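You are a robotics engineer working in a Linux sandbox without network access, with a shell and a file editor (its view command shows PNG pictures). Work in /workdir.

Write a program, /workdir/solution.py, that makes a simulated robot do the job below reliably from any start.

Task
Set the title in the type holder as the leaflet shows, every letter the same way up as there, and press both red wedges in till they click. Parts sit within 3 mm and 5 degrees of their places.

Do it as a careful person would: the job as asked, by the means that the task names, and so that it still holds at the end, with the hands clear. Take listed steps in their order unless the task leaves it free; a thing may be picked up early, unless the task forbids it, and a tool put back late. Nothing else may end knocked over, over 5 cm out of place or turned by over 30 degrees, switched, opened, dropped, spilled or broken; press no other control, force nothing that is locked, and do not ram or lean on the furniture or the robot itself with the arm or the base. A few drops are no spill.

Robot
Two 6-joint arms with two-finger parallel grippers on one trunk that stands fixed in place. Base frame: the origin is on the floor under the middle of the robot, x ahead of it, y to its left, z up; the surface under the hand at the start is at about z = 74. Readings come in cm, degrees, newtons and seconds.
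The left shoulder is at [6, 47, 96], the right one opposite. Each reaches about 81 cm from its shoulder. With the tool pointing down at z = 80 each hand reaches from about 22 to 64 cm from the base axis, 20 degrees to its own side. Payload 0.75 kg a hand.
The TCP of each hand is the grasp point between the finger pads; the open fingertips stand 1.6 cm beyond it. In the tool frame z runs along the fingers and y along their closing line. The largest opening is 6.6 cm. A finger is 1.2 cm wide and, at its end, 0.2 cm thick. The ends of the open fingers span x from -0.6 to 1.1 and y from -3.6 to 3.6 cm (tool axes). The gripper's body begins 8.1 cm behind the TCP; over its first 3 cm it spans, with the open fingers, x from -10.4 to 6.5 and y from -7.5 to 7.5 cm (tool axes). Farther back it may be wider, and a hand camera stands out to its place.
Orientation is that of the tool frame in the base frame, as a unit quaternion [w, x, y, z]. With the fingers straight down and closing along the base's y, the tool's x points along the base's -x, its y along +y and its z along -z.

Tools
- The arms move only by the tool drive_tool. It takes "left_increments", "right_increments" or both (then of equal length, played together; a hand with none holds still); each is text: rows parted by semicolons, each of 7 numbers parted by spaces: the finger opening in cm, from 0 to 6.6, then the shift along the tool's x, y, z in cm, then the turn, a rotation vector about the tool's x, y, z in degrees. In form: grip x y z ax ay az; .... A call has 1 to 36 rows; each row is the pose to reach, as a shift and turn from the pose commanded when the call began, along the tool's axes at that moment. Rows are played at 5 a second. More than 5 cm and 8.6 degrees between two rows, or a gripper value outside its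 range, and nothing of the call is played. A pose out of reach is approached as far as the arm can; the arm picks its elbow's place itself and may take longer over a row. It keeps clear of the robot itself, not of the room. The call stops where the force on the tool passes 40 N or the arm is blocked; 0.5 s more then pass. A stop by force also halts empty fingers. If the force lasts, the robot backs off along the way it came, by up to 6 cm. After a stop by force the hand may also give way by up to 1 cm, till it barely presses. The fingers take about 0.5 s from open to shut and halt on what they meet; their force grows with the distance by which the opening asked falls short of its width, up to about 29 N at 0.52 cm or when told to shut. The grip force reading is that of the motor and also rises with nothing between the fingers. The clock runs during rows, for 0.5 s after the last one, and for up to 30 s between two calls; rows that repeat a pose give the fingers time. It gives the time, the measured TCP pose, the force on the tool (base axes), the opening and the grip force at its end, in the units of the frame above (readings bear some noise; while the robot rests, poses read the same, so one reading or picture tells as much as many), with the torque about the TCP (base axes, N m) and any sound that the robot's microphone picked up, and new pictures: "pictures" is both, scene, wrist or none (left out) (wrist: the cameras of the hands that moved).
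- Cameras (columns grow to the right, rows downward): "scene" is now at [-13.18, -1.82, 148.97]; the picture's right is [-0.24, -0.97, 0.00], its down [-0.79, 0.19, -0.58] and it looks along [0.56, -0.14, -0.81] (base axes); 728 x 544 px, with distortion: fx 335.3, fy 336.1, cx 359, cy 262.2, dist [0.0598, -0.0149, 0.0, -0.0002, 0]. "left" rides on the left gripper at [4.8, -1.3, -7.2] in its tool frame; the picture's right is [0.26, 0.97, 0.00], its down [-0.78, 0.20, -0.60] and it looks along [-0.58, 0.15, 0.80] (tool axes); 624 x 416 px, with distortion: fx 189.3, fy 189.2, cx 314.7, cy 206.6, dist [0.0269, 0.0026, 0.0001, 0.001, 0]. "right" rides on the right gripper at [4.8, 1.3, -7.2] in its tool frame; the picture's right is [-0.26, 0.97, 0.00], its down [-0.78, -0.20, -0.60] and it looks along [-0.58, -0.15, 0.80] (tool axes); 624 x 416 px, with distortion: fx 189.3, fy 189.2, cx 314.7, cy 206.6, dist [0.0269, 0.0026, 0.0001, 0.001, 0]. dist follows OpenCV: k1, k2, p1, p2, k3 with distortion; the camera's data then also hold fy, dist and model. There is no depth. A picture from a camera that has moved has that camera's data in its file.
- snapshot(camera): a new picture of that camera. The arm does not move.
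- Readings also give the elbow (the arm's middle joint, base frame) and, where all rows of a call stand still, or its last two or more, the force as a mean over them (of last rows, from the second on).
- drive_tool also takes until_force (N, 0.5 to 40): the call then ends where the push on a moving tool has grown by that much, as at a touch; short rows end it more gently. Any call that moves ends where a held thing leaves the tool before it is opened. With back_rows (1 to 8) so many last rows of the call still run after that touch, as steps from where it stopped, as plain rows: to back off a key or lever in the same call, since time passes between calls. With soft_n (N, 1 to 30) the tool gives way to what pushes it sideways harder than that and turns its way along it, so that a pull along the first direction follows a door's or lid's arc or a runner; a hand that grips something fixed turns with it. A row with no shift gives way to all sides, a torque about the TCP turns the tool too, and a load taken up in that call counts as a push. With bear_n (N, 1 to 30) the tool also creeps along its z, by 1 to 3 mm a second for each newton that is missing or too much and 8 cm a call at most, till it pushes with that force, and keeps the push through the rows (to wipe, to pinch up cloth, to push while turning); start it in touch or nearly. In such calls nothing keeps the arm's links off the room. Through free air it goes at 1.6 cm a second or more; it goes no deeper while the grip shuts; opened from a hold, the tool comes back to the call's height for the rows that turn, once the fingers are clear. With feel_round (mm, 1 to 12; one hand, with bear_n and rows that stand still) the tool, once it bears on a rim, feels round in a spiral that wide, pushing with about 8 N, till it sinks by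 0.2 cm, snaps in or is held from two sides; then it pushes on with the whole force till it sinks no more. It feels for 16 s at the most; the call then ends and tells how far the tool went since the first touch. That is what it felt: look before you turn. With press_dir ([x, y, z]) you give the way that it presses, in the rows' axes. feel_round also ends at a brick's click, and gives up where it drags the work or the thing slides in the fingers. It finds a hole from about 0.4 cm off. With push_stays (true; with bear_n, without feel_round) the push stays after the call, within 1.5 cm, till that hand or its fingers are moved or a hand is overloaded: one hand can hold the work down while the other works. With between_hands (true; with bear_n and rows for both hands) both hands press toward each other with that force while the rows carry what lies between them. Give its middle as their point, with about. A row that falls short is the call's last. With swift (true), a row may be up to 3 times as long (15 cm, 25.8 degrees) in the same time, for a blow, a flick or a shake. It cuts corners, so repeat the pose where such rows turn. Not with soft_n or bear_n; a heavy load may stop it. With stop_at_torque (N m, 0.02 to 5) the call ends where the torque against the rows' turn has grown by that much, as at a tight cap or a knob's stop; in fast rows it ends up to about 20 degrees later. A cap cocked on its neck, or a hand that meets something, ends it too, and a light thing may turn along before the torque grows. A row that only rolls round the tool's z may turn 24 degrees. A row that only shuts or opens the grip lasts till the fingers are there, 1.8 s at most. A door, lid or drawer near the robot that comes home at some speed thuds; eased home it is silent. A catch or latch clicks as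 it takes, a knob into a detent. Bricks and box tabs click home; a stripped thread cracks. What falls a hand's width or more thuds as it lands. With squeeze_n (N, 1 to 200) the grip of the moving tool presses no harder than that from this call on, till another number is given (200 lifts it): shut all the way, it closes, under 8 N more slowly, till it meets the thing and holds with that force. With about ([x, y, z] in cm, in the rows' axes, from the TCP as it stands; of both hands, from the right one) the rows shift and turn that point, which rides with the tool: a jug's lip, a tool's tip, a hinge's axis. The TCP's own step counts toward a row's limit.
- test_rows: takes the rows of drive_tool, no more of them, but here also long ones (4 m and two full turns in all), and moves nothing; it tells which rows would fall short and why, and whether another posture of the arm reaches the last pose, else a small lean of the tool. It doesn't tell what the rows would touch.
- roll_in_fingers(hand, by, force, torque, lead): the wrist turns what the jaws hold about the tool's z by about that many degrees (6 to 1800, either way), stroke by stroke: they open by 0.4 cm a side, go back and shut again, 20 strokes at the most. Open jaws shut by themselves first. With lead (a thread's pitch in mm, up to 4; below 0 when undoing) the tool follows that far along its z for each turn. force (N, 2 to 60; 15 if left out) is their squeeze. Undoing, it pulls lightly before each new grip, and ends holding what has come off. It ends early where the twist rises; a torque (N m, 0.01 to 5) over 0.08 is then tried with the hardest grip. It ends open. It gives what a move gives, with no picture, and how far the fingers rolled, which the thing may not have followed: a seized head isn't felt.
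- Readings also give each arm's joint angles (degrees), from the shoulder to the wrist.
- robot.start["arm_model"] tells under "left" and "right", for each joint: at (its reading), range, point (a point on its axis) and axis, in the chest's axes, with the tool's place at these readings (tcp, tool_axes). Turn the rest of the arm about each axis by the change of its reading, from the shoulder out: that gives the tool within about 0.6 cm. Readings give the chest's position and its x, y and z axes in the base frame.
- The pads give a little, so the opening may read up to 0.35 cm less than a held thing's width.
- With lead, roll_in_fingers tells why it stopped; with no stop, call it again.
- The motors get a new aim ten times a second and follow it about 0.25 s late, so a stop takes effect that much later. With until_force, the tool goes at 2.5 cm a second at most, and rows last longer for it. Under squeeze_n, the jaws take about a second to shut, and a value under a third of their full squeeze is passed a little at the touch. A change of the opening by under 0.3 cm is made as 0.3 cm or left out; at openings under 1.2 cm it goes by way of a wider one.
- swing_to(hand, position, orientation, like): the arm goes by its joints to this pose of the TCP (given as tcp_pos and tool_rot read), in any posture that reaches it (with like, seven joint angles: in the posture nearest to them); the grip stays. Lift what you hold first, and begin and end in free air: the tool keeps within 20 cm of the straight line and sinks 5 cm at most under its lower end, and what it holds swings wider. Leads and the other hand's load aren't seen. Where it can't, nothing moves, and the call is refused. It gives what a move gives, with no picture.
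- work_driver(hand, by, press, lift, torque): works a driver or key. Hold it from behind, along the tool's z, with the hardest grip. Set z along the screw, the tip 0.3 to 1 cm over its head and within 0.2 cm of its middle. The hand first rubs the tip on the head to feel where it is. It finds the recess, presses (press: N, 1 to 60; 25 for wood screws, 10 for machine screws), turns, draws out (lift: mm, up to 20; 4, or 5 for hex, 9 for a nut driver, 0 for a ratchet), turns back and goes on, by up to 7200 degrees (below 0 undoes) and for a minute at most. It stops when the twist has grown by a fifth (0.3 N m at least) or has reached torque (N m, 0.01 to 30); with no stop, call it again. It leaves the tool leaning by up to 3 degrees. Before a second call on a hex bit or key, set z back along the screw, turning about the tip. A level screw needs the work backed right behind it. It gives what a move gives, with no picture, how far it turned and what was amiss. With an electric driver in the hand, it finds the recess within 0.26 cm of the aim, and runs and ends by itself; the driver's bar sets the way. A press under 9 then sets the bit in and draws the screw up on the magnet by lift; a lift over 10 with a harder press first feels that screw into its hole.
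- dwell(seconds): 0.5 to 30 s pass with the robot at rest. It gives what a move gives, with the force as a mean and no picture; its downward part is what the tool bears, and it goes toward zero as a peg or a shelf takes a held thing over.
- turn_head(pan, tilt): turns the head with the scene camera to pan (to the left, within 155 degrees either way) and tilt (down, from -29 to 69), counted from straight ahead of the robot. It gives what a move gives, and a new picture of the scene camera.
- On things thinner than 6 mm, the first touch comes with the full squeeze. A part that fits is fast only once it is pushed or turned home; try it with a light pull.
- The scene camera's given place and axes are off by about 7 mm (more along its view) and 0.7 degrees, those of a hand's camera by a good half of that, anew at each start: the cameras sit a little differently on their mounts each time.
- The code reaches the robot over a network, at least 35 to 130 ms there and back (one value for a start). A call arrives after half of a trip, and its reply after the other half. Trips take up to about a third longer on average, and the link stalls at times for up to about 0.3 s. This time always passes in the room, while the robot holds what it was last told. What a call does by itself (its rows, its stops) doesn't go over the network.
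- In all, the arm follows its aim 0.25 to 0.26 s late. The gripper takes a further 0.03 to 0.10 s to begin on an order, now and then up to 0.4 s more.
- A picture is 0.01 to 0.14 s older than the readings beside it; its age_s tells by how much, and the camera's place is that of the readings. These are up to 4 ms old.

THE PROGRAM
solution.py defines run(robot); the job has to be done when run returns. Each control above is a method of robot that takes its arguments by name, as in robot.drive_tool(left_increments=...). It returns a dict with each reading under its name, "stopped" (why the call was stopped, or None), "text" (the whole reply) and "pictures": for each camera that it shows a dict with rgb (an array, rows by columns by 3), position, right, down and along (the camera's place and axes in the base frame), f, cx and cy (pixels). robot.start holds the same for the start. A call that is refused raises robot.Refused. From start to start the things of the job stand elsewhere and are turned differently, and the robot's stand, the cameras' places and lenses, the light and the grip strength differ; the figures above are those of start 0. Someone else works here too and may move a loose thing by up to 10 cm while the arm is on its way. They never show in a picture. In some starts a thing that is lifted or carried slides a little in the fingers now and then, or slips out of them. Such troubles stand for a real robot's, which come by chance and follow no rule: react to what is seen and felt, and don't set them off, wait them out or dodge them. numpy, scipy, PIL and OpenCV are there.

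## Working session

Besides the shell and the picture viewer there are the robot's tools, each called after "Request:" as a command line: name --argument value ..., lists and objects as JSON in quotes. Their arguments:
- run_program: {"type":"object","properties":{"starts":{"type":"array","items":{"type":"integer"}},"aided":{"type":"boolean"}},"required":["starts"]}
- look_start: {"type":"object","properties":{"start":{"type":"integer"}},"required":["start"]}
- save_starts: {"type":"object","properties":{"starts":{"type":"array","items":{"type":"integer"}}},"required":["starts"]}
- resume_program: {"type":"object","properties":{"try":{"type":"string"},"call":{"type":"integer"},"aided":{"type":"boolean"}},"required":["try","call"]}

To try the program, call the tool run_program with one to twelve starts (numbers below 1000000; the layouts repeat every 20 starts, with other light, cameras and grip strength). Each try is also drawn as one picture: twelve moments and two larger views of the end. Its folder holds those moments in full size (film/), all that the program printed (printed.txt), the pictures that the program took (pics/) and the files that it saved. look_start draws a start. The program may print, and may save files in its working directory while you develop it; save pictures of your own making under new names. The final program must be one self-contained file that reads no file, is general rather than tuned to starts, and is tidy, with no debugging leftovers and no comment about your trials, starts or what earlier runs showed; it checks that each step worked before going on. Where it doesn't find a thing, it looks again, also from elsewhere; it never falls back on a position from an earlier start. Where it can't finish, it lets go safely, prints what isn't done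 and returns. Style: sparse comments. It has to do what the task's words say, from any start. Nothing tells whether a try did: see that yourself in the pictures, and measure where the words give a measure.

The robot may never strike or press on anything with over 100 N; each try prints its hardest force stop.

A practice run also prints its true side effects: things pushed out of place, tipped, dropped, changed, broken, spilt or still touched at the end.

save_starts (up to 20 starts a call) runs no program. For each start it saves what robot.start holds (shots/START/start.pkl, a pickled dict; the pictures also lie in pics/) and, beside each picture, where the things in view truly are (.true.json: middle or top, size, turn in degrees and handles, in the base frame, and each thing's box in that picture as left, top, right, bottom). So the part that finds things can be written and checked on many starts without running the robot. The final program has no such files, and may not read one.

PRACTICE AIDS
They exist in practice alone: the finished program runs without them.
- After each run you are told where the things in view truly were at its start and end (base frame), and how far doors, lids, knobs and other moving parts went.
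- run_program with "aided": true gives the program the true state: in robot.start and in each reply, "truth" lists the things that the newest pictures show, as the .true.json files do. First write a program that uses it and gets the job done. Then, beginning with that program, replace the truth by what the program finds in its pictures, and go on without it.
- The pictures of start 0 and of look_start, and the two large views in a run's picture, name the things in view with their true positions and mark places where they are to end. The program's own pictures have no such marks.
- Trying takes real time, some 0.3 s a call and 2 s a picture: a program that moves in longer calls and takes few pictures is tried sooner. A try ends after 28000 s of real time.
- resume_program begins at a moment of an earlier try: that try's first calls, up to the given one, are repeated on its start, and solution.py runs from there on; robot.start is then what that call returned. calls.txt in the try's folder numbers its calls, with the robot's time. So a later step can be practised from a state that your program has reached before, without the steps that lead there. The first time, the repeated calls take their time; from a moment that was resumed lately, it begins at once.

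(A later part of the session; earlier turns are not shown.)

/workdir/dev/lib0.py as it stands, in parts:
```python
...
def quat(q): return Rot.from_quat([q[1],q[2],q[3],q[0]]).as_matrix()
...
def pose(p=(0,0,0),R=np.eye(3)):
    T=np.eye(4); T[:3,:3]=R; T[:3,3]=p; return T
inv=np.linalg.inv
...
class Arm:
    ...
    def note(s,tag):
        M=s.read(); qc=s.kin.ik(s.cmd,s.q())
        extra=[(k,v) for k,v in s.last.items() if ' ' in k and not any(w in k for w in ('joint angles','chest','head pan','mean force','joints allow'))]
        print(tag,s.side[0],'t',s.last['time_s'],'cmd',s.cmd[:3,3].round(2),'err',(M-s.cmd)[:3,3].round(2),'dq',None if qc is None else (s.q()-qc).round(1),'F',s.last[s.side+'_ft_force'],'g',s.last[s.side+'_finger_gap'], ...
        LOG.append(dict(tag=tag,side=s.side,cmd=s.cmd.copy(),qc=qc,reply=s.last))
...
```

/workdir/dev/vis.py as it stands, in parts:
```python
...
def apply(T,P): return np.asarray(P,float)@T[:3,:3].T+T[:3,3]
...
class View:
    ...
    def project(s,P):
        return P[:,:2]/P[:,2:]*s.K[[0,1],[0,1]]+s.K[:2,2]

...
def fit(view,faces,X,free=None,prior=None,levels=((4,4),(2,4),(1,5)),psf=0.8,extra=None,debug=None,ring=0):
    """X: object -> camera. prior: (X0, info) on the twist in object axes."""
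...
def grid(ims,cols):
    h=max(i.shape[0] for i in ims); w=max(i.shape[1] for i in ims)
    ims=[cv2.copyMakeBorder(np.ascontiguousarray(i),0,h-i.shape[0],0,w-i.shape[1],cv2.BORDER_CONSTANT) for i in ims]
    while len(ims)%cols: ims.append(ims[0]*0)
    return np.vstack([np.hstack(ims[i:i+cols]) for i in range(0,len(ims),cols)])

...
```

Request:
run_program --starts '[0,5,3,8,9,12]' --aided true

```text
start 0: the program ran to its end; ended at 46 s after 20 calls; force stops 0; side effects: none; picture: runs/004_start0/film.png
truly, at the start (base frame, cm): brass letter middle [35.1, -27.0, 76.0], turned -79.0 degrees; brass letter middle [47.5, 19.2, 76.0], turned -101.0 degrees; brass letter middle [44.5, -19.1, 76.0], turned 9.0 degrees; brass letter middle [51.2, 12.0, 76.0], turned -110.0 degrees; brass letter middle [40.8, 14.7, 76.0], turned -105.0 degrees; brass letter middle [39.2, -20.1, 76.0], turned -76.0 degrees; type spacer middle [46.0, 13.4, 75.7], turned 169.0 degrees; brass letter middle [34.0, -21.1, 76.0], turned -77.0 degrees; brass letter middle [52.7, 17.8, 76.0], turned -105.0 degrees; brass letter middle [45.6, -25.0, 76.0], turned -74.0 degrees; brass letter middle [40.3, -26.0, 76.0], turned 13.0 degrees; type spacer middle [42.3, 20.5, 75.7], turned -105.0 degrees; locking wedge middle [57.8, 16.5, 76.4], turned -109.0 degrees; locking wedge middle [50.9, -24.0, 76.4], turned -79.0 degrees; type galley middle [42.4, -22.5, 74.4], turned -79.0 degrees; type galley middle [49.3, 15.6, 74.4], turned -105.0 degrees
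truly, at the end (base frame, cm): brass letter middle [35.1, -27.0, 76.0], turned -79.0 degrees; brass letter middle [47.5, 19.2, 76.0], turned -101.0 degrees; brass letter middle [44.5, -19.1, 76.0], turned 9.0 degrees; brass letter middle [51.2, 12.0, 76.0], turned -110.0 degrees; brass letter middle [40.8, 14.7, 76.0], turned -105.0 degrees; brass letter middle [39.2, -20.1, 76.0], turned -76.0 degrees; type spacer middle [46.0, 13.4, 75.7], turned 169.0 degrees; brass letter middle [34.0, -21.1, 76.0], turned -77.0 degrees; brass letter middle [52.7, 17.8, 76.0], turned -105.0 degrees; brass letter middle [45.6, -25.0, 76.0], turned -74.0 degrees; brass letter middle [40.3, -26.0, 76.0], turned 13.0 degrees; type spacer middle [42.3, 20.5, 75.7], turned -105.0 degrees; locking wedge middle [57.8, 16.5, 76.4], turned -109.0 degrees; locking wedge middle [50.9, -24.0, 76.4], turned -79.0 degrees; type galley middle [42.4, -22.5, 74.4], turned -79.0 degrees; type galley middle [49.3, 15.6, 74.4], turned -105.0 degrees
 l t 2.6 cmd [32. 28. 95.] err [ 0.16 -0.38  0.05] dq [ 0.3  0.5 -0.8  0.2  0.1 -0.2] F [3.1, -2.4, 0.0] g 6.59  
swing l t 3.4 cmd [32. 28. 95.] err [-0.11 -0.13 -0.33] dq [ 0.2  0.5  0.   0.2  0.  -0.1] F [1.4, -1.0, 1.6] g 6.59  
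 r t 6.0 cmd [ 32. -28.  95.] err [ 0.15  0.18 -0.07] dq [-0.   0.5 -0.5  0.2  0.1 -0.6] F [2.5, 1.5, -0.9] g 6.59  
swing r t 6.8 cmd [ 32. -28.  95.] err [-0.06 -0.12 -0.39] dq [-0.   0.5  0.2 -0.1 -0.1 -0.1] F [1.0, 1.9, 0.6] g 6.59  
 r t 10.8 cmd [ 44. -22. 100.] err [-0.26  0.22 -0.36] dq [ 0.4  0.2 -0.   0.9 -0.3 -0.7] F [-0.1, 1.5, 1.4] g 6.59  
fingers r t 12.6 cmd [ 44. -22. 100.] err [-0.26  0.19 -0.39] dq [ 0.4  0.2  0.1  0.9 -0.3 -0.7] F [-0.6, 0.3, 1.1] g 6.59  
fingers r t 14.5 cmd [ 44. -22. 100.] err [-0.23  0.11 -0.47] dq [ 0.2  0.2  0.3  0.5 -0.5 -0.6] F [0.1, 1.8, 0.9] g 5.4  
fingers r t 16.7 cmd [ 44. -22. 100.] err [-0.21  0.07 -0.48] dq [ 0.2  0.3  0.3  0.5 -0.3 -0.2] F [0.5, 0.3, 2.4] g 4.21  
fingers r t 18.7 cmd [ 44. -22. 100.] err [-0.22  0.07 -0.52] dq [ 0.2  0.3  0.4  0.4 -0.4 -0.2] F [-0.8, 0.7, 0.6] g 3.29  
fingers r t 20.7 cmd [ 44. -22. 100.] err [-0.23  0.08 -0.56] dq [ 0.2  0.3  0.4  0.4 -0.5 -0.2] F [0.0, -0.5, 0.4] g 2.51  
fingers r t 22.7 cmd [ 44. -22. 100.] err [-0.2  -0.02 -0.55] dq [ 0.2  0.3  0.4  0.4 -0.3 -0.2] F [-0.1, -0.1, 0.4] g 1.3  
 r t 26.7 cmd [ 32. -28.  95.] err [-0.43  0.   -0.59] dq [ 0.7  0.4  0.6 -0.4 -0.1  0.6] F [-1.7, -0.1, -0.7] g 6.59  
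 l t 30.7 cmd [ 44.  22. 100.] err [-0.18 -0.18 -0.33] dq [ 0.3  0.1  0.1  0.6 -0.4 -0.5] F [0.3, -0.7, 2.0] g 6.59  
fingers l t 32.5 cmd [ 44.  22. 100.] err [-0.18 -0.15 -0.37] dq [ 0.3  0.1  0.1  0.6 -0.4 -0.5] F [0.3, -1.0, 1.6] g 6.59  
fingers l t 34.5 cmd [ 44.  22. 100.] err [-0.2  -0.16 -0.37] dq [ 0.3  0.1  0.3  0.  -0.3 -0.1] F [0.6, -0.5, 1.6] g 5.4  
fingers l t 36.6 cmd [ 44.  22. 100.] err [-0.23 -0.03 -0.47] dq [ 0.2  0.1  0.4  0.5 -0.3 -0.1] F [-0.4, -0.5, 0.5] g 4.21  
fingers l t 38.4 cmd [ 44.  22. 100.] err [-0.21 -0.04 -0.43] dq [ 0.2  0.1  0.4  0.2 -0.2 -0.1] F [0.4, -0.8, 1.9] g 3.29  
fingers l t 40.2 cmd [ 44.  22. 100.] err [-0.22 -0.04 -0.46] dq [ 0.2  0.1  0.5  0.2 -0.3 -0.2] F [0.3, -0.9, 0.6] g 2.51  
fingers l t 42.2 cmd [ 44.  22. 100.] err [-0.25  0.07 -0.59] dq [ 0.2  0.2  0.5  0.7 -0.2 -0.4] F [-0.4, -0.1, 1.1] g 1.3  
 l t 46.2 cmd [32. 28. 95.] err [-0.41  0.12 -0.66] dq [ 0.4  0.4  0.8 -0.1 -0.2  0.3] F [0.3, -0.6, -0.8] g 6.59

start 5: the program ran to its end; ended at 46 s after 20 calls; force stops 0; side effects: none; picture: runs/004_start5/film.png
truly, at the start (base frame, cm): brass letter middle [37.4, -21.5, 76.0], turned -112.0 degrees; brass letter middle [43.1, 17.7, 76.0], turned -81.0 degrees; brass letter middle [49.6, -20.0, 76.0], turned -24.0 degrees; brass letter middle [49.0, 12.2, 76.0], turned -90.0 degrees; brass letter middle [38.3, 11.3, 76.0], turned -85.0 degrees; brass letter middle [44.6, -18.0, 76.0], turned -109.0 degrees; type spacer middle [43.6, 11.8, 75.7], turned -171.0 degrees; brass letter middle [39.7, -15.9, 76.0], turned -110.0 degrees; brass letter middle [48.5, 18.2, 76.0], turned -85.0 degrees; brass letter middle [47.3, -25.6, 76.0], turned -107.0 degrees; brass letter middle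 [42.3, -23.5, 76.0], turned -20.0 degrees; type spacer middle [37.8, 17.3, 75.7], turned -85.0 degrees; locking wedge middle [53.7, 18.7, 76.4], turned -89.0 degrees; locking wedge middle [52.2, -27.6, 76.4], turned -112.0 degrees; type galley middle [45.9, -21.8, 74.4], turned -112.0 degrees; type galley middle [46.0, 15.0, 74.4], turned -85.0 degrees
truly, at the end (base frame, cm): brass letter middle [37.4, -21.5, 76.0], turned -112.0 degrees; brass letter middle [43.1, 17.7, 76.0], turned -81.0 degrees; brass letter middle [49.6, -20.0, 76.0], turned -24.0 degrees; brass letter middle [49.0, 12.2, 76.0], turned -90.0 degrees; brass letter middle [38.3, 11.3, 76.0], turned -85.0 degrees; brass letter middle [44.6, -18.0, 76.0], turned -109.0 degrees; type spacer middle [43.6, 11.8, 75.7], turned -171.0 degrees; brass letter middle [39.7, -15.9, 76.0], turned -110.0 degrees; brass letter middle [48.5, 18.2, 76.0], turned -85.0 degrees; brass letter middle [47.3, -25.6, 76.0], turned -107.0 degrees; brass letter middle [42.3, -23.5, 76.0], turned -20.0 degrees; type spacer middle [37.8, 17.3, 75.7], turned -85.0 degrees; locking wedge middle [53.7, 18.7, 76.4], turned -89.0 degrees; locking wedge middle [52.2, -27.6, 76.4], turned -112.0 degrees; type galley middle [45.9, -21.8, 74.4], turned -112.0 degrees; type galley middle [46.0, 15.0, 74.4], turned -85.0 degrees
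 l t 2.6 cmd [32. 28. 95.] err [ 0.05 -0.39 -0.06] dq [ 0.3  0.6 -0.7  0.4  0.2 -0.4] F [2.3, -1.8, -0.4] g 6.61  
swing l t 3.4 cmd [32. 28. 95.] err [-0.2  -0.12 -0.45] dq [ 0.3  0.6  0.1  0.2 -0.1 -0.4] F [1.2, -0.8, 0.2] g 6.61  
 r t 6.0 cmd [ 32. -28.  95.] err [-0.02  0.33 -0.11] dq [ 0.5  0.2 -0.2  0.2 -0.4 -0.4] F [2.4, 1.9, 0.9] g 6.61  
swing r t 6.9 cmd [ 32. -28.  95.] err [-0.13  0.16 -0.21] dq [ 0.4  0.2  0.1  0.2 -0.2 -0.4] F [0.6, 1.3, 2.6] g 6.61  
 r t 10.9 cmd [ 44. -22. 100.] err [-0.25  0.27 -0.46] dq [ 0.5  0.5  0.2  0.3 -0.  -0.3] F [0.2, 1.5, 2.6] g 6.61  
fingers r t 12.7 cmd [ 44. -22. 100.] err [-0.25  0.24 -0.5 ] dq [ 0.5  0.5  0.2  0.3 -0.  -0.3] F [0.7, 0.9, 1.5] g 6.61  
fingers r t 14.8 cmd [ 44. -22. 100.] err [-0.23  0.17 -0.52] dq [ 0.4  0.5  0.2  0.3 -0.  -0.3] F [-1.1, 0.3, 0.6] g 5.4  
fingers r t 16.8 cmd [ 44. -22. 100.] err [-0.23  0.09 -0.6 ] dq [ 0.3  0.5  0.3  0.6 -0.  -0.3] F [0.1, 0.4, -0.5] g 4.19  
fingers r t 18.8 cmd [ 44. -22. 100.] err [-0.21  0.18 -0.51] dq [ 0.3  0.5  0.3 -0.1 -0.   0.2] F [0.5, 1.2, 2.2] g 3.29  
fingers r t 20.7 cmd [ 44. -22. 100.] err [-0.2   0.12 -0.59] dq [ 0.3  0.5  0.3  0.2 -0.   0.2] F [0.4, 0.0, -0.3] g 2.5  
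fingers r t 22.5 cmd [ 44. -22. 100.] err [-0.22  0.14 -0.66] dq [ 0.3  0.5  0.4  0.2 -0.2  0.2] F [-0.2, 0.1, 0.7] g 1.3  
 r t 26.5 cmd [ 32. -28.  95.] err [-0.43 -0.03 -0.7 ] dq [ 0.5  0.6  0.6 -0.  -0.1  0.3] F [-0.2, 0.6, -1.0] g 6.61  
 l t 30.5 cmd [ 44.  22. 100.] err [-0.12 -0.23 -0.46] dq [ 0.3  0.4 -0.2  0.7 -0.3 -0.5] F [0.0, -0.1, 1.6] g 6.61  
fingers l t 32.4 cmd [ 44.  22. 100.] err [-0.12 -0.21 -0.48] dq [ 0.3  0.5 -0.1  0.7 -0.3 -0.5] F [-0.1, -0.2, 2.5] g 6.61  
fingers l t 34.2 cmd [ 44.  22. 100.] err [-0.13 -0.15 -0.57] dq [ 0.2  0.5  0.2  0.2 -0.3  0.1] F [-0.1, -0.5, 0.9] g 5.4  
fingers l t 36.2 cmd [ 44.  22. 100.] err [-0.15 -0.08 -0.62] dq [ 0.2  0.5  0.2  0.5 -0.2  0.1] F [-0.7, 0.6, 0.7] g 4.19  
fingers l t 38.2 cmd [ 44.  22. 100.] err [-0.13 -0.13 -0.54] dq [ 0.2  0.5  0.2  0.  -0.1  0.3] F [-0.3, 0.4, 2.0] g 3.29  
fingers l t 40.1 cmd [ 44.  22. 100.] err [-0.12 -0.14 -0.62] dq [ 0.1  0.5  0.3  0.  -0.3  0.3] F [0.3, -0.3, 0.9] g 2.5  
fingers l t 42.1 cmd [ 44.  22. 100.] err [-0.15 -0.04 -0.71] dq [ 0.1  0.5  0.3  0.4 -0.3  0.2] F [-0.6, 1.3, 0.4] g 1.3  
 l t 46.1 cmd [32. 28. 95.] err [-0.35  0.   -0.72] dq [ 0.5  0.7  0.6 -0.2 -0.2  0.5] F [-0.4, -0.7, -0.6] g 6.55

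start 3: the program ran to its end; ended at 47 s after 20 calls; force stops 0; side effects: none; picture: runs/004_start3/film.png
truly, at the start (base frame, cm): brass letter middle [41.7, -27.6, 76.0], turned -73.0 degrees; brass letter middle [39.9, 14.6, 76.0], turned -75.0 degrees; brass letter middle [50.1, -18.7, 76.0], turned 15.0 degrees; brass letter middle [46.3, 9.8, 76.0], turned -84.0 degrees; brass letter middle [35.8, 7.7, 76.0], turned -79.0 degrees; brass letter middle [45.0, -20.3, 76.0], turned -70.0 degrees; type spacer middle [41.0, 8.7, 75.7], turned -165.0 degrees; brass letter middle [39.9, -21.8, 76.0], turned -71.0 degrees; brass letter middle [45.2, 15.7, 76.0], turned -79.0 degrees; brass letter middle [51.9, -24.4, 76.0], turned -68.0 degrees; brass letter middle [46.7, -26.0, 76.0], turned 19.0 degrees; type spacer middle [34.7, 13.6, 75.7], turned -79.0 degrees; locking wedge middle [50.3, 16.7, 76.4], turned -83.0 degrees; locking wedge middle [57.0, -22.9, 76.4], turned -73.0 degrees; type galley middle [43.1, 12.2, 74.4], turned -79.0 degrees; type galley middle [48.4, -22.4, 74.4], turned -73.0 degrees
truly, at the end (base frame, cm): brass letter middle [41.7, -27.6, 76.0], turned -73.0 degrees; brass letter middle [39.9, 14.6, 76.0], turned -75.0 degrees; brass letter middle [50.1, -18.7, 76.0], turned 15.0 degrees; brass letter middle [46.3, 9.8, 76.0], turned -84.0 degrees; brass letter middle [35.8, 7.7, 76.0], turned -79.0 degrees; brass letter middle [45.0, -20.3, 76.0], turned -70.0 degrees; type spacer middle [41.0, 8.7, 75.7], turned -165.0 degrees; brass letter middle [39.9, -21.8, 76.0], turned -71.0 degrees; brass letter middle [45.2, 15.7, 76.0], turned -79.0 degrees; brass letter middle [51.9, -24.4, 76.0],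 turned -68.0 degrees; brass letter middle [46.7, -26.0, 76.0], turned 19.0 degrees; type spacer middle [34.7, 13.6, 75.7], turned -79.0 degrees; locking wedge middle [50.3, 16.7, 76.4], turned -83.0 degrees; locking wedge middle [57.0, -22.9, 76.4], turned -73.0 degrees; type galley middle [48.4, -22.4, 74.4], turned -73.0 degrees; type galley middle [43.1, 12.2, 74.4], turned -79.0 degrees
 l t 2.6 cmd [32. 28. 95.] err [-0.07 -0.18 -0.09] dq [ 0.3  0.2  0.   0.2 -0.3 -0.2] F [2.2, -1.6, 0.6] g 6.59  
swing l t 3.5 cmd [32. 28. 95.] err [-0.15 -0.1  -0.2 ] dq [ 0.2  0.2  0.2  0.2 -0.2 -0.2] F [-1.0, 0.3, 1.3] g 6.59  
 r t 6.1 cmd [ 32. -28.  95.] err [ 0.07  0.21 -0.12] dq [ 0.1  0.6 -0.4  0.3  0.2 -0.4] F [2.7, 1.6, 0.1] g 6.59  
swing r t 6.9 cmd [ 32. -28.  95.] err [-0.07  0.03 -0.36] dq [ 0.1  0.6  0.1  0.2 -0.  -0.2] F [2.0, 1.1, 0.4] g 6.59  
 r t 10.9 cmd [ 44. -22. 100.] err [-0.14  0.14 -0.43] dq [ 0.2  0.3  0.1  0.3 -0.3 -0.3] F [-0.6, 1.0, 1.5] g 6.59  
fingers r t 12.8 cmd [ 44. -22. 100.] err [-0.14  0.13 -0.45] dq [ 0.2  0.3  0.1  0.3 -0.3 -0.3] F [-0.5, 0.8, 1.4] g 6.59  
fingers r t 14.8 cmd [ 44. -22. 100.] err [-0.15  0.01 -0.51] dq [ 0.2  0.3  0.2  0.7 -0.2 -0.3] F [-0.9, -0.4, 0.0] g 5.41  
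fingers r t 16.8 cmd [ 44. -22. 100.] err [-0.13  0.06 -0.47] dq [ 0.2  0.3  0.2  0.4 -0.2  0. ] F [0.1, 0.0, 1.4] g 4.19  
fingers r t 18.9 cmd [ 44. -22. 100.] err [-0.14  0.04 -0.5 ] dq [ 0.2  0.3  0.2  0.4 -0.2 -0.1] F [-1.0, 1.2, 0.5] g 3.3  
fingers r t 20.7 cmd [ 44. -22. 100.] err [-0.15  0.08 -0.58] dq [ 0.1  0.3  0.2  0.4 -0.5 -0.1] F [-0.6, 0.2, 1.0] g 2.5  
fingers r t 22.8 cmd [ 44. -22. 100.] err [-0.13 -0.03 -0.6 ] dq [ 0.1  0.4  0.3  0.5 -0.3 -0.1] F [-0.6, -0.4, 0.9] g 1.31  
 r t 26.8 cmd [ 32. -28.  95.] err [-0.4  -0.12 -0.52] dq [ 0.4  0.4  0.6 -0.1  0.1  0.3] F [-2.0, -1.2, -0.6] g 6.59  
 l t 30.8 cmd [ 44.  22. 100.] err [-0.25 -0.15 -0.4 ] dq [ 0.4  0.3  0.2  0.4 -0.2 -0.2] F [-1.2, -1.0, 1.6] g 6.59  
fingers l t 32.6 cmd [ 44.  22. 100.] err [-0.25 -0.12 -0.43] dq [ 0.3  0.3  0.2  0.3 -0.2 -0.2] F [-0.4, -0.9, 1.5] g 6.59  
fingers l t 34.6 cmd [ 44.  22. 100.] err [-0.24 -0.05 -0.55] dq [ 0.3  0.4  0.2  0.5 -0.1 -0.2] F [-0.2, 0.4, 0.9] g 5.41  
fingers l t 36.5 cmd [ 44.  22. 100.] err [-0.27 -0.12 -0.64] dq [ 0.3  0.4  0.3  0.5 -0.4 -0.2] F [-0.8, -0.5, 0.8] g 4.19  
fingers l t 38.5 cmd [ 44.  22. 100.] err [-0.22 -0.02 -0.65] dq [ 0.3  0.5  0.3  0.4  0.  -0.1] F [-1.6, 0.3, 0.9] g 3.3  
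fingers l t 40.6 cmd [ 44.  22. 100.] err [-0.23 -0.06 -0.73] dq [ 0.3  0.6  0.3  0.5 -0.3 -0.2] F [-0.4, -0.4, -0.6] g 2.5  
fingers l t 42.6 cmd [ 44.  22. 100.] err [-0.21 -0.11 -0.68] dq [ 0.3  0.6  0.3  0.1 -0.3 -0.1] F [0.2, -1.8, 1.9] g 1.31  
 l t 46.6 cmd [32. 28. 95.] err [-0.39  0.03 -0.63] dq [ 0.4  0.7  0.6 -0.  -0.1  0.1] F [0.2, -0.2, -1.2] g 6.59

start 8: the program ran to its end; ended at 47 s after 20 calls; force stops 0; side effects: none; picture: runs/004_start8/film.png
truly, at the start (base frame, cm): brass letter middle [36.6, -28.5, 76.0], turned -70.0 degrees; brass letter middle [47.6, 20.5, 76.0], turned -108.0 degrees; brass letter middle [44.6, -19.2, 76.0], turned 18.0 degrees; brass letter middle [50.4, 13.0, 76.0], turned -117.0 degrees; brass letter middle [40.5, 16.9, 76.0], turned -112.0 degrees; brass letter middle [39.5, -21.1, 76.0], turned -67.0 degrees; type spacer middle [45.4, 15.0, 75.7], turned 162.0 degrees; brass letter middle [34.5, -22.9, 76.0], turned -68.0 degrees; brass letter middle [52.6, 18.6, 76.0], turned -112.0 degrees; brass letter middle [46.7, -24.8, 76.0], turned -65.0 degrees; brass letter middle [41.6, -26.7, 76.0], turned 22.0 degrees; type spacer middle [42.7, 22.5, 75.7], turned -112.0 degrees; locking wedge middle [57.5, 16.6, 76.4], turned -116.0 degrees; locking wedge middle [51.6, -22.9, 76.4], turned -70.0 degrees; type galley middle [43.1, -22.9, 74.4], turned -70.0 degrees; type galley middle [49.0, 16.8, 74.4], turned -112.0 degrees
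truly, at the end (base frame, cm): brass letter middle [36.6, -28.5, 76.0], turned -70.0 degrees; brass letter middle [47.6, 20.5, 76.0], turned -108.0 degrees; brass letter middle [44.6, -19.2, 76.0], turned 18.0 degrees; brass letter middle [50.4, 13.0, 76.0], turned -117.0 degrees; brass letter middle [40.5, 16.9, 76.0], turned -112.0 degrees; brass letter middle [39.5, -21.1, 76.0], turned -67.0 degrees; type spacer middle [45.4, 15.0, 75.7], turned 162.0 degrees; brass letter middle [34.5, -22.9, 76.0], turned -68.0 degrees; brass letter middle [52.6, 18.6, 76.0], turned -112.0 degrees; brass letter middle [46.7, -24.8, 76.0], turned -65.0 degrees; brass letter middle [41.6, -26.7, 76.0], turned 22.0 degrees; type spacer middle [42.7, 22.5, 75.7], turned -112.0 degrees; locking wedge middle [57.5, 16.6, 76.4], turned -116.0 degrees; locking wedge middle [51.6, -22.9, 76.4], turned -70.0 degrees; type galley middle [43.1, -22.9, 74.4], turned -70.0 degrees; type galley middle [49.0, 16.8, 74.4], turned -112.0 degrees
 l t 2.6 cmd [32. 28. 95.] err [-0.08 -0.33 -0.26] dq [ 0.3  0.3  0.1  0.5 -0.6 -0.5] F [2.6, -2.5, 0.3] g 6.6  
swing l t 3.5 cmd [32. 28. 95.] err [-0.23 -0.08 -0.26] dq [ 0.3  0.3  0.1  0.2  0.1 -0.3] F [-0.8, -0.3, 1.0] g 6.6  
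 r t 6.1 cmd [ 32. -28.  95.] err [ 0.15  0.28 -0.1 ] dq [ 0.3  0.8 -0.7 -0.1  0.2 -0.5] F [2.3, 2.5, 0.9] g 6.6  
swing r t 7.0 cmd [ 32. -28.  95.] err [-0.14  0.05 -0.54] dq [ 0.3  0.7  0.3 -0.1 -0.3 -0.4] F [2.5, 2.3, 1.0] g 6.6  
 r t 11.0 cmd [ 44. -22. 100.] err [-0.2   0.14 -0.44] dq [ 0.2  0.3  0.2  0.4 -0.5 -0.2] F [0.6, 0.9, 1.7] g 6.6  
fingers r t 12.8 cmd [ 44. -22. 100.] err [-0.21  0.1  -0.48] dq [ 0.2  0.3  0.3  0.4 -0.4 -0.2] F [-0.4, 1.6, 1.8] g 6.6  
fingers r t 14.9 cmd [ 44. -22. 100.] err [-0.18  0.06 -0.58] dq [ 0.2  0.5  0.3  0.3 -0.2  0.1] F [-0.6, -0.6, 2.0] g 5.4  
fingers r t 16.9 cmd [ 44. -22. 100.] err [-0.21  0.08 -0.67] dq [ 0.2  0.5  0.4  0.3 -0.5  0.1] F [0.0, 1.1, 1.7] g 4.2  
fingers r t 18.9 cmd [ 44. -22. 100.] err [-0.19  0.13 -0.62] dq [ 0.1  0.5  0.4 -0.1 -0.5  0.2] F [-0.4, 0.9, 0.8] g 3.3  
fingers r t 20.8 cmd [ 44. -22. 100.] err [-0.21  0.03 -0.72] dq [ 0.1  0.5  0.4  0.3 -0.5  0.1] F [0.5, -0.5, 0.0] g 2.5  
fingers r t 22.6 cmd [ 44. -22. 100.] err [-0.19  0.07 -0.68] dq [ 0.1  0.5  0.5 -0.  -0.5  0.1] F [0.3, 0.6, 1.2] g 1.3  
 r t 26.6 cmd [ 32. -28.  95.] err [-0.37 -0.17 -0.77] dq [ 0.2  0.7  0.9 -0.1 -0.1  0. ] F [0.2, 0.9, -1.9] g 6.6  
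 l t 30.7 cmd [ 44.  22. 100.] err [-0.17 -0.26 -0.43] dq [ 0.3  0.4 -0.1  0.6 -0.4 -0.3] F [0.5, -0.8, 2.4] g 6.6  
fingers l t 32.5 cmd [ 44.  22. 100.] err [-0.18 -0.23 -0.46] dq [ 0.3  0.4 -0.1  0.6 -0.4 -0.3] F [0.6, -0.8, 1.8] g 6.6  
fingers l t 34.6 cmd [ 44.  22. 100.] err [-0.15 -0.22 -0.63] dq [ 0.3  0.7  0.   0.4 -0.2 -0.1] F [-0.3, -2.1, 0.6] g 5.4  
fingers l t 36.6 cmd [ 44.  22. 100.] err [-0.11 -0.25 -0.58] dq [ 0.2  0.7  0.1 -0.3 -0.2  0.5] F [1.0, -2.0, 0.9] g 4.2  
fingers l t 38.7 cmd [ 44.  22. 100.] err [-0.13 -0.11 -0.73] dq [ 0.2  0.7  0.1  0.2 -0.2  0.4] F [0.9, -0.2, 0.5] g 3.3  
fingers l t 40.5 cmd [ 44.  22. 100.] err [-0.12 -0.14 -0.69] dq [ 0.2  0.7  0.2 -0.1 -0.2  0.4] F [-0.9, -0.3, 0.6] g 2.5  
fingers l t 42.6 cmd [ 44.  22. 100.] err [-0.13 -0.06 -0.72] dq [ 0.2  0.7  0.2  0.1 -0.1  0.1] F [-0.6, -0.4, 1.0] g 1.3  
 l t 46.6 cmd [32. 28. 95.] err [-0.47  0.16 -0.78] dq [0.3 0.7 0.7 0.1 0.  0.2] F [-1.8, 1.6, -1.2] g 6.6

start 9: the program ran to its end; ended at 46 s after 20 calls; force stops 0; side effects: none; picture: runs/004_start9/film.png
truly, at the start (base frame, cm): brass letter middle [47.8, -30.3, 76.0], turned -63.0 degrees; brass letter middle [37.6, 17.0, 76.0], turned -59.0 degrees; brass letter middle [54.5, -20.0, 76.0], turned 25.0 degrees; brass letter middle [45.2, 14.1, 76.0], turned -68.0 degrees; brass letter middle [35.6, 9.3, 76.0], turned -63.0 degrees; brass letter middle [49.7, -22.5, 76.0], turned -60.0 degrees; type spacer middle [40.3, 11.7, 75.7], turned -149.0 degrees; brass letter middle [45.0, -24.9, 76.0], turned -61.0 degrees; brass letter middle [42.4, 19.5, 76.0], turned -63.0 degrees; brass letter middle [57.3, -25.3, 76.0], turned -58.0 degrees; brass letter middle [52.5, -27.8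, 76.0], turned 29.0 degrees; type spacer middle [32.9, 14.6, 75.7], turned -63.0 degrees; locking wedge middle [47.2, 21.9, 76.4], turned -67.0 degrees; locking wedge middle [62.0, -22.9, 76.4], turned -63.0 degrees; type galley middle [41.4, 15.6, 74.4], turned -63.0 degrees; type galley middle [53.5, -23.9, 74.4], turned -63.0 degrees
truly, at the end (base frame, cm): brass letter middle [47.8, -30.3, 76.0], turned -63.0 degrees; brass letter middle [37.6, 17.0, 76.0], turned -59.0 degrees; brass letter middle [54.5, -20.0, 76.0], turned 25.0 degrees; brass letter middle [45.2, 14.1, 76.0], turned -68.0 degrees; brass letter middle [35.6, 9.3, 76.0], turned -63.0 degrees; brass letter middle [49.7, -22.5, 76.0], turned -60.0 degrees; type spacer middle [40.3, 11.7, 75.7], turned -149.0 degrees; brass letter middle [45.0, -24.9, 76.0], turned -61.0 degrees; brass letter middle [42.4, 19.5, 76.0], turned -63.0 degrees; brass letter middle [57.3, -25.3, 76.0], turned -58.0 degrees; brass letter middle [52.5, -27.8, 76.0], turned 29.0 degrees; type spacer middle [32.9, 14.6, 75.7], turned -63.0 degrees; locking wedge middle [47.2, 21.9, 76.4], turned -67.0 degrees; locking wedge middle [62.0, -22.9, 76.4], turned -63.0 degrees; type galley middle [41.4, 15.6, 74.4], turned -63.0 degrees; type galley middle [53.5, -23.9, 74.4], turned -63.0 degrees
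 l t 2.6 cmd [32. 28. 95.] err [ 0.09 -0.27 -0.21] dq [-0.1  0.8 -0.4  0.6 -0.1 -1. ] F [2.7, -2.0, 1.0] g 6.59  
swing l t 3.4 cmd [32. 28. 95.] err [-0.01  0.03 -0.43] dq [-0.1  0.8  0.1  0.   0.  -0.3] F [1.6, -0.1, 1.1] g 6.59  
 r t 5.9 cmd [ 32. -28.  95.] err [ 0.02  0.25 -0.13] dq [ 0.1  0.6 -0.4  0.5  0.  -0.8] F [2.6, 1.5, 0.3] g 6.59  
swing r t 6.7 cmd [ 32. -28.  95.] err [-0.06  0.06 -0.37] dq [ 0.1  0.6  0.   0.2 -0.1 -0.4] F [1.4, 0.8, 0.2] g 6.59  
 r t 10.6 cmd [ 44. -22. 100.] err [-0.17  0.17 -0.42] dq [ 0.3  0.3  0.   0.5 -0.4 -0.3] F [0.0, 0.2, 1.0] g 6.59  
fingers r t 12.4 cmd [ 44. -22. 100.] err [-0.17  0.14 -0.45] dq [ 0.3  0.4  0.   0.5 -0.3 -0.3] F [0.4, 0.2, 1.4] g 6.59  
fingers r t 14.3 cmd [ 44. -22. 100.] err [-0.15  0.12 -0.55] dq [ 0.1  0.4  0.1  0.5 -0.6 -0.3] F [0.6, 1.7, 1.5] g 5.38  
fingers r t 16.3 cmd [ 44. -22. 100.] err [-0.12 -0.04 -0.55] dq [ 0.1  0.6  0.1  0.5  0.1 -0.2] F [-0.1, -0.1, 1.8] g 4.21  
fingers r t 18.3 cmd [ 44. -22. 100.] err [-0.13 -0.07 -0.59] dq [ 0.1  0.6  0.1  0.6  0.1 -0.2] F [-0.9, -0.7, 0.6] g 3.31  
fingers r t 20.3 cmd [ 44. -22. 100.] err [-0.14  0.08 -0.73] dq [ 0.1  0.6  0.2  0.4 -0.5 -0.2] F [0.3, 0.8, 0.2] g 2.5  
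fingers r t 22.2 cmd [ 44. -22. 100.] err [-0.1  -0.07 -0.64] dq [ 0.1  0.6  0.1  0.6  0.  -0.2] F [0.1, -0.7, 0.2] g 1.29  
 r t 26.2 cmd [ 32. -28.  95.] err [-0.41 -0.13 -0.53] dq [ 0.4  0.4  0.7 -0.3  0.   0.3] F [-2.6, -1.2, -1.0] g 6.59  
 l t 30.2 cmd [ 44.  22. 100.] err [-0.24 -0.17 -0.38] dq [ 0.4  0.3  0.2  0.6 -0.3 -0.5] F [0.3, -0.2, 1.3] g 6.59  
fingers l t 31.9 cmd [ 44.  22. 100.] err [-0.24 -0.15 -0.42] dq [ 0.4  0.3  0.2  0.6 -0.3 -0.5] F [0.1, -1.9, 0.2] g 6.59  
fingers l t 33.9 cmd [ 44.  22. 100.] err [-0.18 -0.05 -0.58] dq [ 0.2  0.4  0.4  0.4 -0.2  0. ] F [0.4, 0.5, 1.4] g 5.38  
fingers l t 35.9 cmd [ 44.  22. 100.] err [-0.16 -0.09 -0.53] dq [ 0.2  0.4  0.4 -0.  -0.2  0. ] F [-0.4, -1.2, 2.3] g 4.21  
fingers l t 37.8 cmd [ 44.  22. 100.] err [-0.21  0.   -0.65] dq [ 0.2  0.5  0.4  0.4 -0.2  0. ] F [-0.5, 1.0, 1.2] g 3.31  
fingers l t 39.6 cmd [ 44.  22. 100.] err [-0.2  -0.02 -0.62] dq [ 0.2  0.5  0.4  0.2 -0.2  0. ] F [0.2, -1.1, 1.6] g 2.5  
fingers l t 41.6 cmd [ 44.  22. 100.] err [-0.16 -0.08 -0.57] dq [ 0.2  0.5  0.5 -0.3 -0.2  0.4] F [-0.3, -1.1, 1.2] g 1.29  
 l t 45.6 cmd [32. 28. 95.] err [-0.34  0.04 -0.72] dq [ 0.3  0.9  0.6  0.  -0.1  0. ] F [-0.1, 0.3, -1.2] g 6.59

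start 12: the program ran to its end; ended at 47 s after 20 calls; force stops 0; side effects: none; picture: runs/004_start12/film.png
truly, at the start (base frame, cm): brass letter middle [31.1, -19.8, 76.0], turned -124.0 degrees; brass letter middle [40.9, 17.1, 76.0], turned -54.0 degrees; brass letter middle [43.3, -20.8, 76.0], turned -36.0 degrees; brass letter middle [48.6, 14.9, 76.0], turned -63.0 degrees; brass letter middle [39.5, 9.3, 76.0], turned -58.0 degrees; brass letter middle [38.8, -17.8, 76.0], turned -121.0 degrees; type spacer middle [44.0, 12.0, 75.7], turned -144.0 degrees; brass letter middle [34.5, -14.8, 76.0], turned -122.0 degrees; brass letter middle [45.5, 20.0, 76.0], turned -58.0 degrees; brass letter middle [39.9, -25.8, 76.0], turned -119.0 degrees; brass letter middle [35.5, -22.8, 76.0], turned -32.0 degrees; type spacer middle [36.4, 14.4, 75.7], turned -58.0 degrees; locking wedge middle [50.0, 22.8, 76.4], turned -62.0 degrees; locking wedge middle [44.3, -28.8, 76.4], turned -124.0 degrees; type galley middle [44.8, 16.0, 74.4], turned -58.0 degrees; type galley middle [39.4, -21.8, 74.4], turned -124.0 degrees
truly, at the end (base frame, cm): brass letter middle [31.1, -19.8, 76.0], turned -124.0 degrees; brass letter middle [40.9, 17.1, 76.0], turned -54.0 degrees; brass letter middle [43.3, -20.8, 76.0], turned -36.0 degrees; brass letter middle [48.6, 14.9, 76.0], turned -63.0 degrees; brass letter middle [39.5, 9.3, 76.0], turned -58.0 degrees; brass letter middle [38.8, -17.8, 76.0], turned -121.0 degrees; type spacer middle [44.0, 12.0, 75.7], turned -144.0 degrees; brass letter middle [34.5, -14.8, 76.0], turned -122.0 degrees; brass letter middle [45.5, 20.0, 76.0], turned -58.0 degrees; brass letter middle [39.9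, -25.8, 76.0], turned -119.0 degrees; brass letter middle [35.5, -22.8, 76.0], turned -32.0 degrees; type spacer middle [36.4, 14.4, 75.7], turned -58.0 degrees; locking wedge middle [50.0, 22.8, 76.4], turned -62.0 degrees; locking wedge middle [44.3, -28.8, 76.4], turned -124.0 degrees; type galley middle [39.4, -21.8, 74.4], turned -124.0 degrees; type galley middle [44.8, 16.0, 74.4], turned -58.0 degrees
 l t 2.6 cmd [32. 28. 95.] err [-0.08 -0.21 -0.12] dq [ 0.2  0.4 -0.2  0.3  0.2 -0.6] F [3.7, -2.5, -0.5] g 6.6  
swing l t 3.5 cmd [32. 28. 95.] err [-0.15 -0.09 -0.28] dq [ 0.2  0.4  0.1  0.1  0.1 -0.5] F [0.4, -0.3, 0.3] g 6.6  
 r t 6.1 cmd [ 32. -28.  95.] err [-0.05  0.32 -0.02] dq [ 0.4  0.3 -0.3  0.3  0.1 -0.5] F [2.9, 2.3, -0.8] g 6.6  
swing r t 7.0 cmd [ 32. -28.  95.] err [-0.16  0.1  -0.28] dq [ 0.3  0.3  0.3  0.1 -0.2 -0.5] F [0.6, -0.1, 0.8] g 6.6  
 r t 11.1 cmd [ 44. -22. 100.] err [-0.17 -0.06 -0.4 ] dq [ 0.   0.1  0.5  0.1 -0.5 -0. ] F [-0.3, 0.9, 2.4] g 6.6  
fingers r t 12.9 cmd [ 44. -22. 100.] err [-0.18 -0.08 -0.43] dq [ 0.   0.1  0.5  0.1 -0.5 -0. ] F [-0.3, 1.1, 2.0] g 6.6  
fingers r t 15.0 cmd [ 44. -22. 100.] err [-0.16 -0.13 -0.6 ] dq [ 0.   0.2  0.5  0.5 -0.4 -0. ] F [-0.6, -0.7, 0.0] g 5.4  
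fingers r t 17.0 cmd [ 44. -22. 100.] err [-0.14 -0.1  -0.58] dq [ 0.   0.3  0.6  0.2 -0.3  0.1] F [1.2, 0.7, 2.1] g 4.2  
fingers r t 18.9 cmd [ 44. -22. 100.] err [-0.15 -0.1  -0.64] dq [ 0.   0.3  0.6  0.2 -0.4  0.1] F [-0.2, 0.6, -0.2] g 3.3  
fingers r t 20.8 cmd [ 44. -22. 100.] err [-0.16 -0.05 -0.59] dq [ 0.   0.3  0.6 -0.1 -0.4  0.1] F [0.2, 0.0, 1.1] g 2.5  
fingers r t 22.8 cmd [ 44. -22. 100.] err [-0.16 -0.17 -0.63] dq [ 0.   0.3  0.6  0.1 -0.3 -0. ] F [-0.6, -0.2, 1.0] g 1.3  
 r t 26.9 cmd [ 32. -28.  95.] err [-0.02 -0.12 -0.63] dq [-0.1  0.8  0.4  0.1 -0.3 -0.1] F [0.9, 1.9, 0.1] g 6.6  
 l t 30.9 cmd [ 44.  22. 100.] err [-0.2  -0.07 -0.4 ] dq [ 0.2  0.1  0.3  0.4 -0.4 -0.4] F [0.6, -0.5, 1.5] g 6.6  
fingers l t 32.8 cmd [ 44.  22. 100.] err [-0.2  -0.05 -0.43] dq [ 0.2  0.1  0.4  0.4 -0.4 -0.4] F [0.3, -0.1, 1.9] g 6.6  
fingers l t 34.9 cmd [ 44.  22. 100.] err [-0.18  0.02 -0.68] dq [ 0.2  0.4  0.4  0.5 -0.2 -0.2] F [0.2, -0.3, 0.3] g 5.4  
fingers l t 36.9 cmd [ 44.  22. 100.] err [-0.18  0.01 -0.67] dq [ 0.2  0.4  0.4  0.3 -0.1 -0.2] F [0.9, -0.7, 0.6] g 4.2  
fingers l t 38.8 cmd [ 44.  22. 100.] err [-0.18  0.01 -0.65] dq [ 0.2  0.4  0.5  0.2 -0.1 -0.2] F [0.2, -0.5, 1.6] g 3.3  
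fingers l t 40.9 cmd [ 44.  22. 100.] err [-0.21  0.01 -0.75] dq [ 0.2  0.4  0.5  0.4 -0.3 -0.3] F [-0.1, -0.8, -0.6] g 2.5  
fingers l t 42.9 cmd [ 44.  22. 100.] err [-0.21  0.01 -0.75] dq [ 0.2  0.4  0.5  0.3 -0.3 -0.3] F [0.0, 0.2, -0.1] g 1.3  
 l t 47.0 cmd [32. 28. 95.] err [-0.27  0.04 -0.71] dq [ 0.4  0.8  0.5 -0.2 -0.2  0.2] F [-0.1, 1.2, -1.1] g 6.6
```

```bash
cd /workdir
sed -i "s/^        print(tag,s.side\[0\]/        say(tag,s.side[0]/; s/^LOG=\[\]/LOG=[]\ndef say(*a): print(*a,file=open('log.txt','a'))/" dev/lib0.py
cat > dev/fi1.py <<'E'
import sys; sys.path.insert(0,'dev')
from lib0 import *; from vis import *
ims=[]
for st in (0,5,3,8,9,12):
    L=[l for l in pickle.load(open(f'runs/004_start{st}/log.pkl','rb')) if l['tag']=='fingers']
    for l in (L[0],L[6]):
        r=l['reply']; s=l['side']; v=View(r['pictures'][s]); M=pose(r[s+'_tcp_pos'],quat(r[s+'_tool_rot']))
        C=inv(M)@v.read; print(st,s,C[:3,3].round(2),C[:3,2].round(3),C[:3,0].round(3),v.K[0].round(1),v.img.shape)
    if st==5:
        for l in (L[0],L[4],L[6],L[10]):
            v=View(l['reply']['pictures'][l['side']]); im=(255*(v.img.clip(0,255)/255)**0.6).astype(np.uint8)[...,::-1].copy()
            for x in range(0,624,50): cv2.line(im,(x,0),(x,416),(0,200,255) if x%100 else (0,0,255),1)
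            for y in range(0,416,50): cv2.line(im,(0,y),(624,y),(0,200,255) if y%100 else (0,0,255),1)
            ims.append(cv2.addWeighted(im,.3,(255*(v.img.clip(0,255)/255)**0.6).astype(np.uint8)[...,::-1],.7,0))
cv2.imwrite('v/a.png',grid(ims,2))
E
python3 dev/fi1.py
```

```text
0 right [ 4.81  1.37 -7.17] [-0.578 -0.154  0.801] [-0.257  0.966 -0.   ] [189.3   0.  314.7] (416, 624, 3)
0 left [ 4.78 -1.28 -7.18] [-0.577  0.152  0.802] [0.255 0.967 0.001] [189.3   0.  314.7] (416, 624, 3)
5 right [ 4.81  1.27 -7.19] [-0.575 -0.154  0.804] [-0.255  0.967  0.002] [189.3   0.  314.7] (416, 624, 3)
5 left [ 4.82 -1.34 -7.23] [-0.576  0.153  0.803] [ 0.256  0.967 -0.001] [189.3   0.  314.7] (416, 624, 3)
3 right [ 4.84  1.27 -7.13] [-0.577 -0.15   0.803] [-0.255  0.967 -0.002] [189.3   0.  314.7] (416, 624, 3)
3 left [ 4.78 -1.33 -7.23] [-0.576  0.155  0.803] [ 0.257  0.966 -0.003] [189.3   0.  314.7] (416, 624, 3)
8 right [ 4.81  1.35 -7.15] [-0.576 -0.153  0.803] [-0.255  0.967  0.002] [189.3   0.  314.7] (416, 624, 3)
8 left [ 4.83 -1.34 -7.22] [-0.577  0.153  0.802] [0.258 0.966 0.001] [189.3   0.  314.7] (416, 624, 3)
9 right [ 4.83  1.36 -7.16] [-0.576 -0.152  0.803] [-0.256  0.967 -0.001] [189.3   0.  314.7] (416, 624, 3)
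9 left [ 4.8  -1.32 -7.17] [-0.575  0.153  0.804] [ 0.256  0.967 -0.001] [189.3   0.  314.7] (416, 624, 3)
12 right [ 4.84  1.33 -7.32] [-0.578 -0.154  0.802] [-0.257  0.966  0.   ] [189.3   0.  314.7] (416, 624, 3)
12 left [ 4.88 -1.2  -7.25] [-0.579  0.152  0.801] [0.255 0.967 0.001] [189.3   0.  314.7] (416, 624, 3)
```

View /workdir/v/a.png

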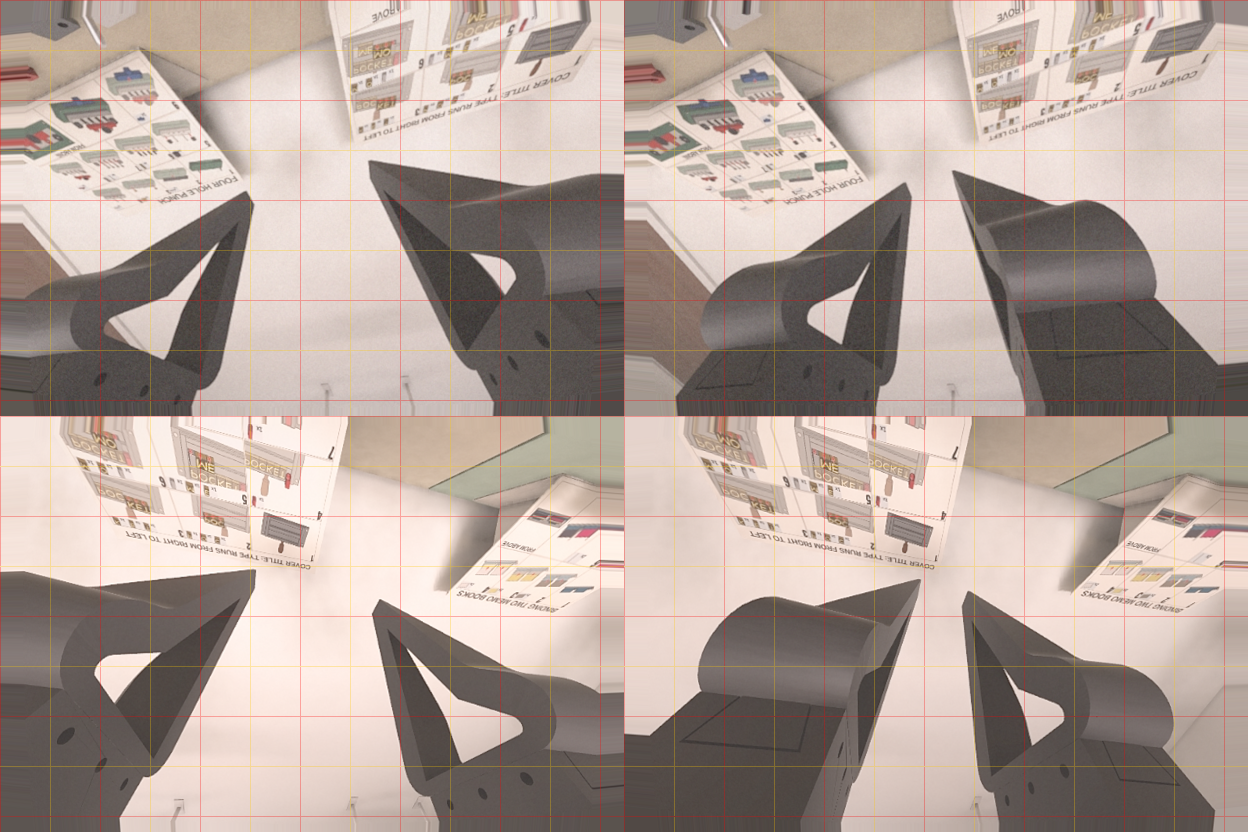

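```bash
cd /workdir; cat > dev/fi2.py <<'E'
import sys; sys.path.insert(0,'dev')
from lib0 import *; from vis import *
def mount(sg):
    a=np.array([-0.5768,0.1532*sg,0.8024]); r=np.array([0.2565*sg,0.9665,0]); a/=np.linalg.norm(a); r-=a*(r@a); r/=np.linalg.norm(r)
    return pose([4.82,-1.31*sg,-7.2],np.c_[r,np.cross(a,r),a])
if __name__=='__main__':
  ims=[]
  for st in (5,8):
    L=[l for l in pickle.load(open(f'runs/004_start{st}/log.pkl','rb')) if l['tag']=='fingers']
    for l,y in ((L[0],-3.3),(L[0],3.3),(L[6],3.3)):
        s=l['side']; v=View(l['reply']['pictures'][s]); C=mount(1 if s=='left' else -1)
        x,z=np.meshgrid(np.arange(-3,4,.025),np.arange(-7,2.5,.025))
        uv=v.project(apply(inv(C),np.c_[x.ravel(),x.ravel()*0+y,z.ravel()])).reshape(*x.shape,2).astype(np.float32)
        im=cv2.remap((255*(v.img.clip(0,255)/255)**0.6).astype(np.uint8)[...,::-1].copy(),uv[...,0],uv[...,1],cv2.INTER_LINEAR)
        for i in range(0,400,40):
            cv2.line(im,(i,0),(i,400),(0,0,255) if i==120 else (0,200,255),1); cv2.line(im,(0,i),(400,i),(0,0,255) if i==280 else (0,200,255),1)
        ims.append(im)
  cv2.imwrite('v/a.png',grid(ims,6))
E
python3 dev/fi2.py
```

```text
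(no output)
```

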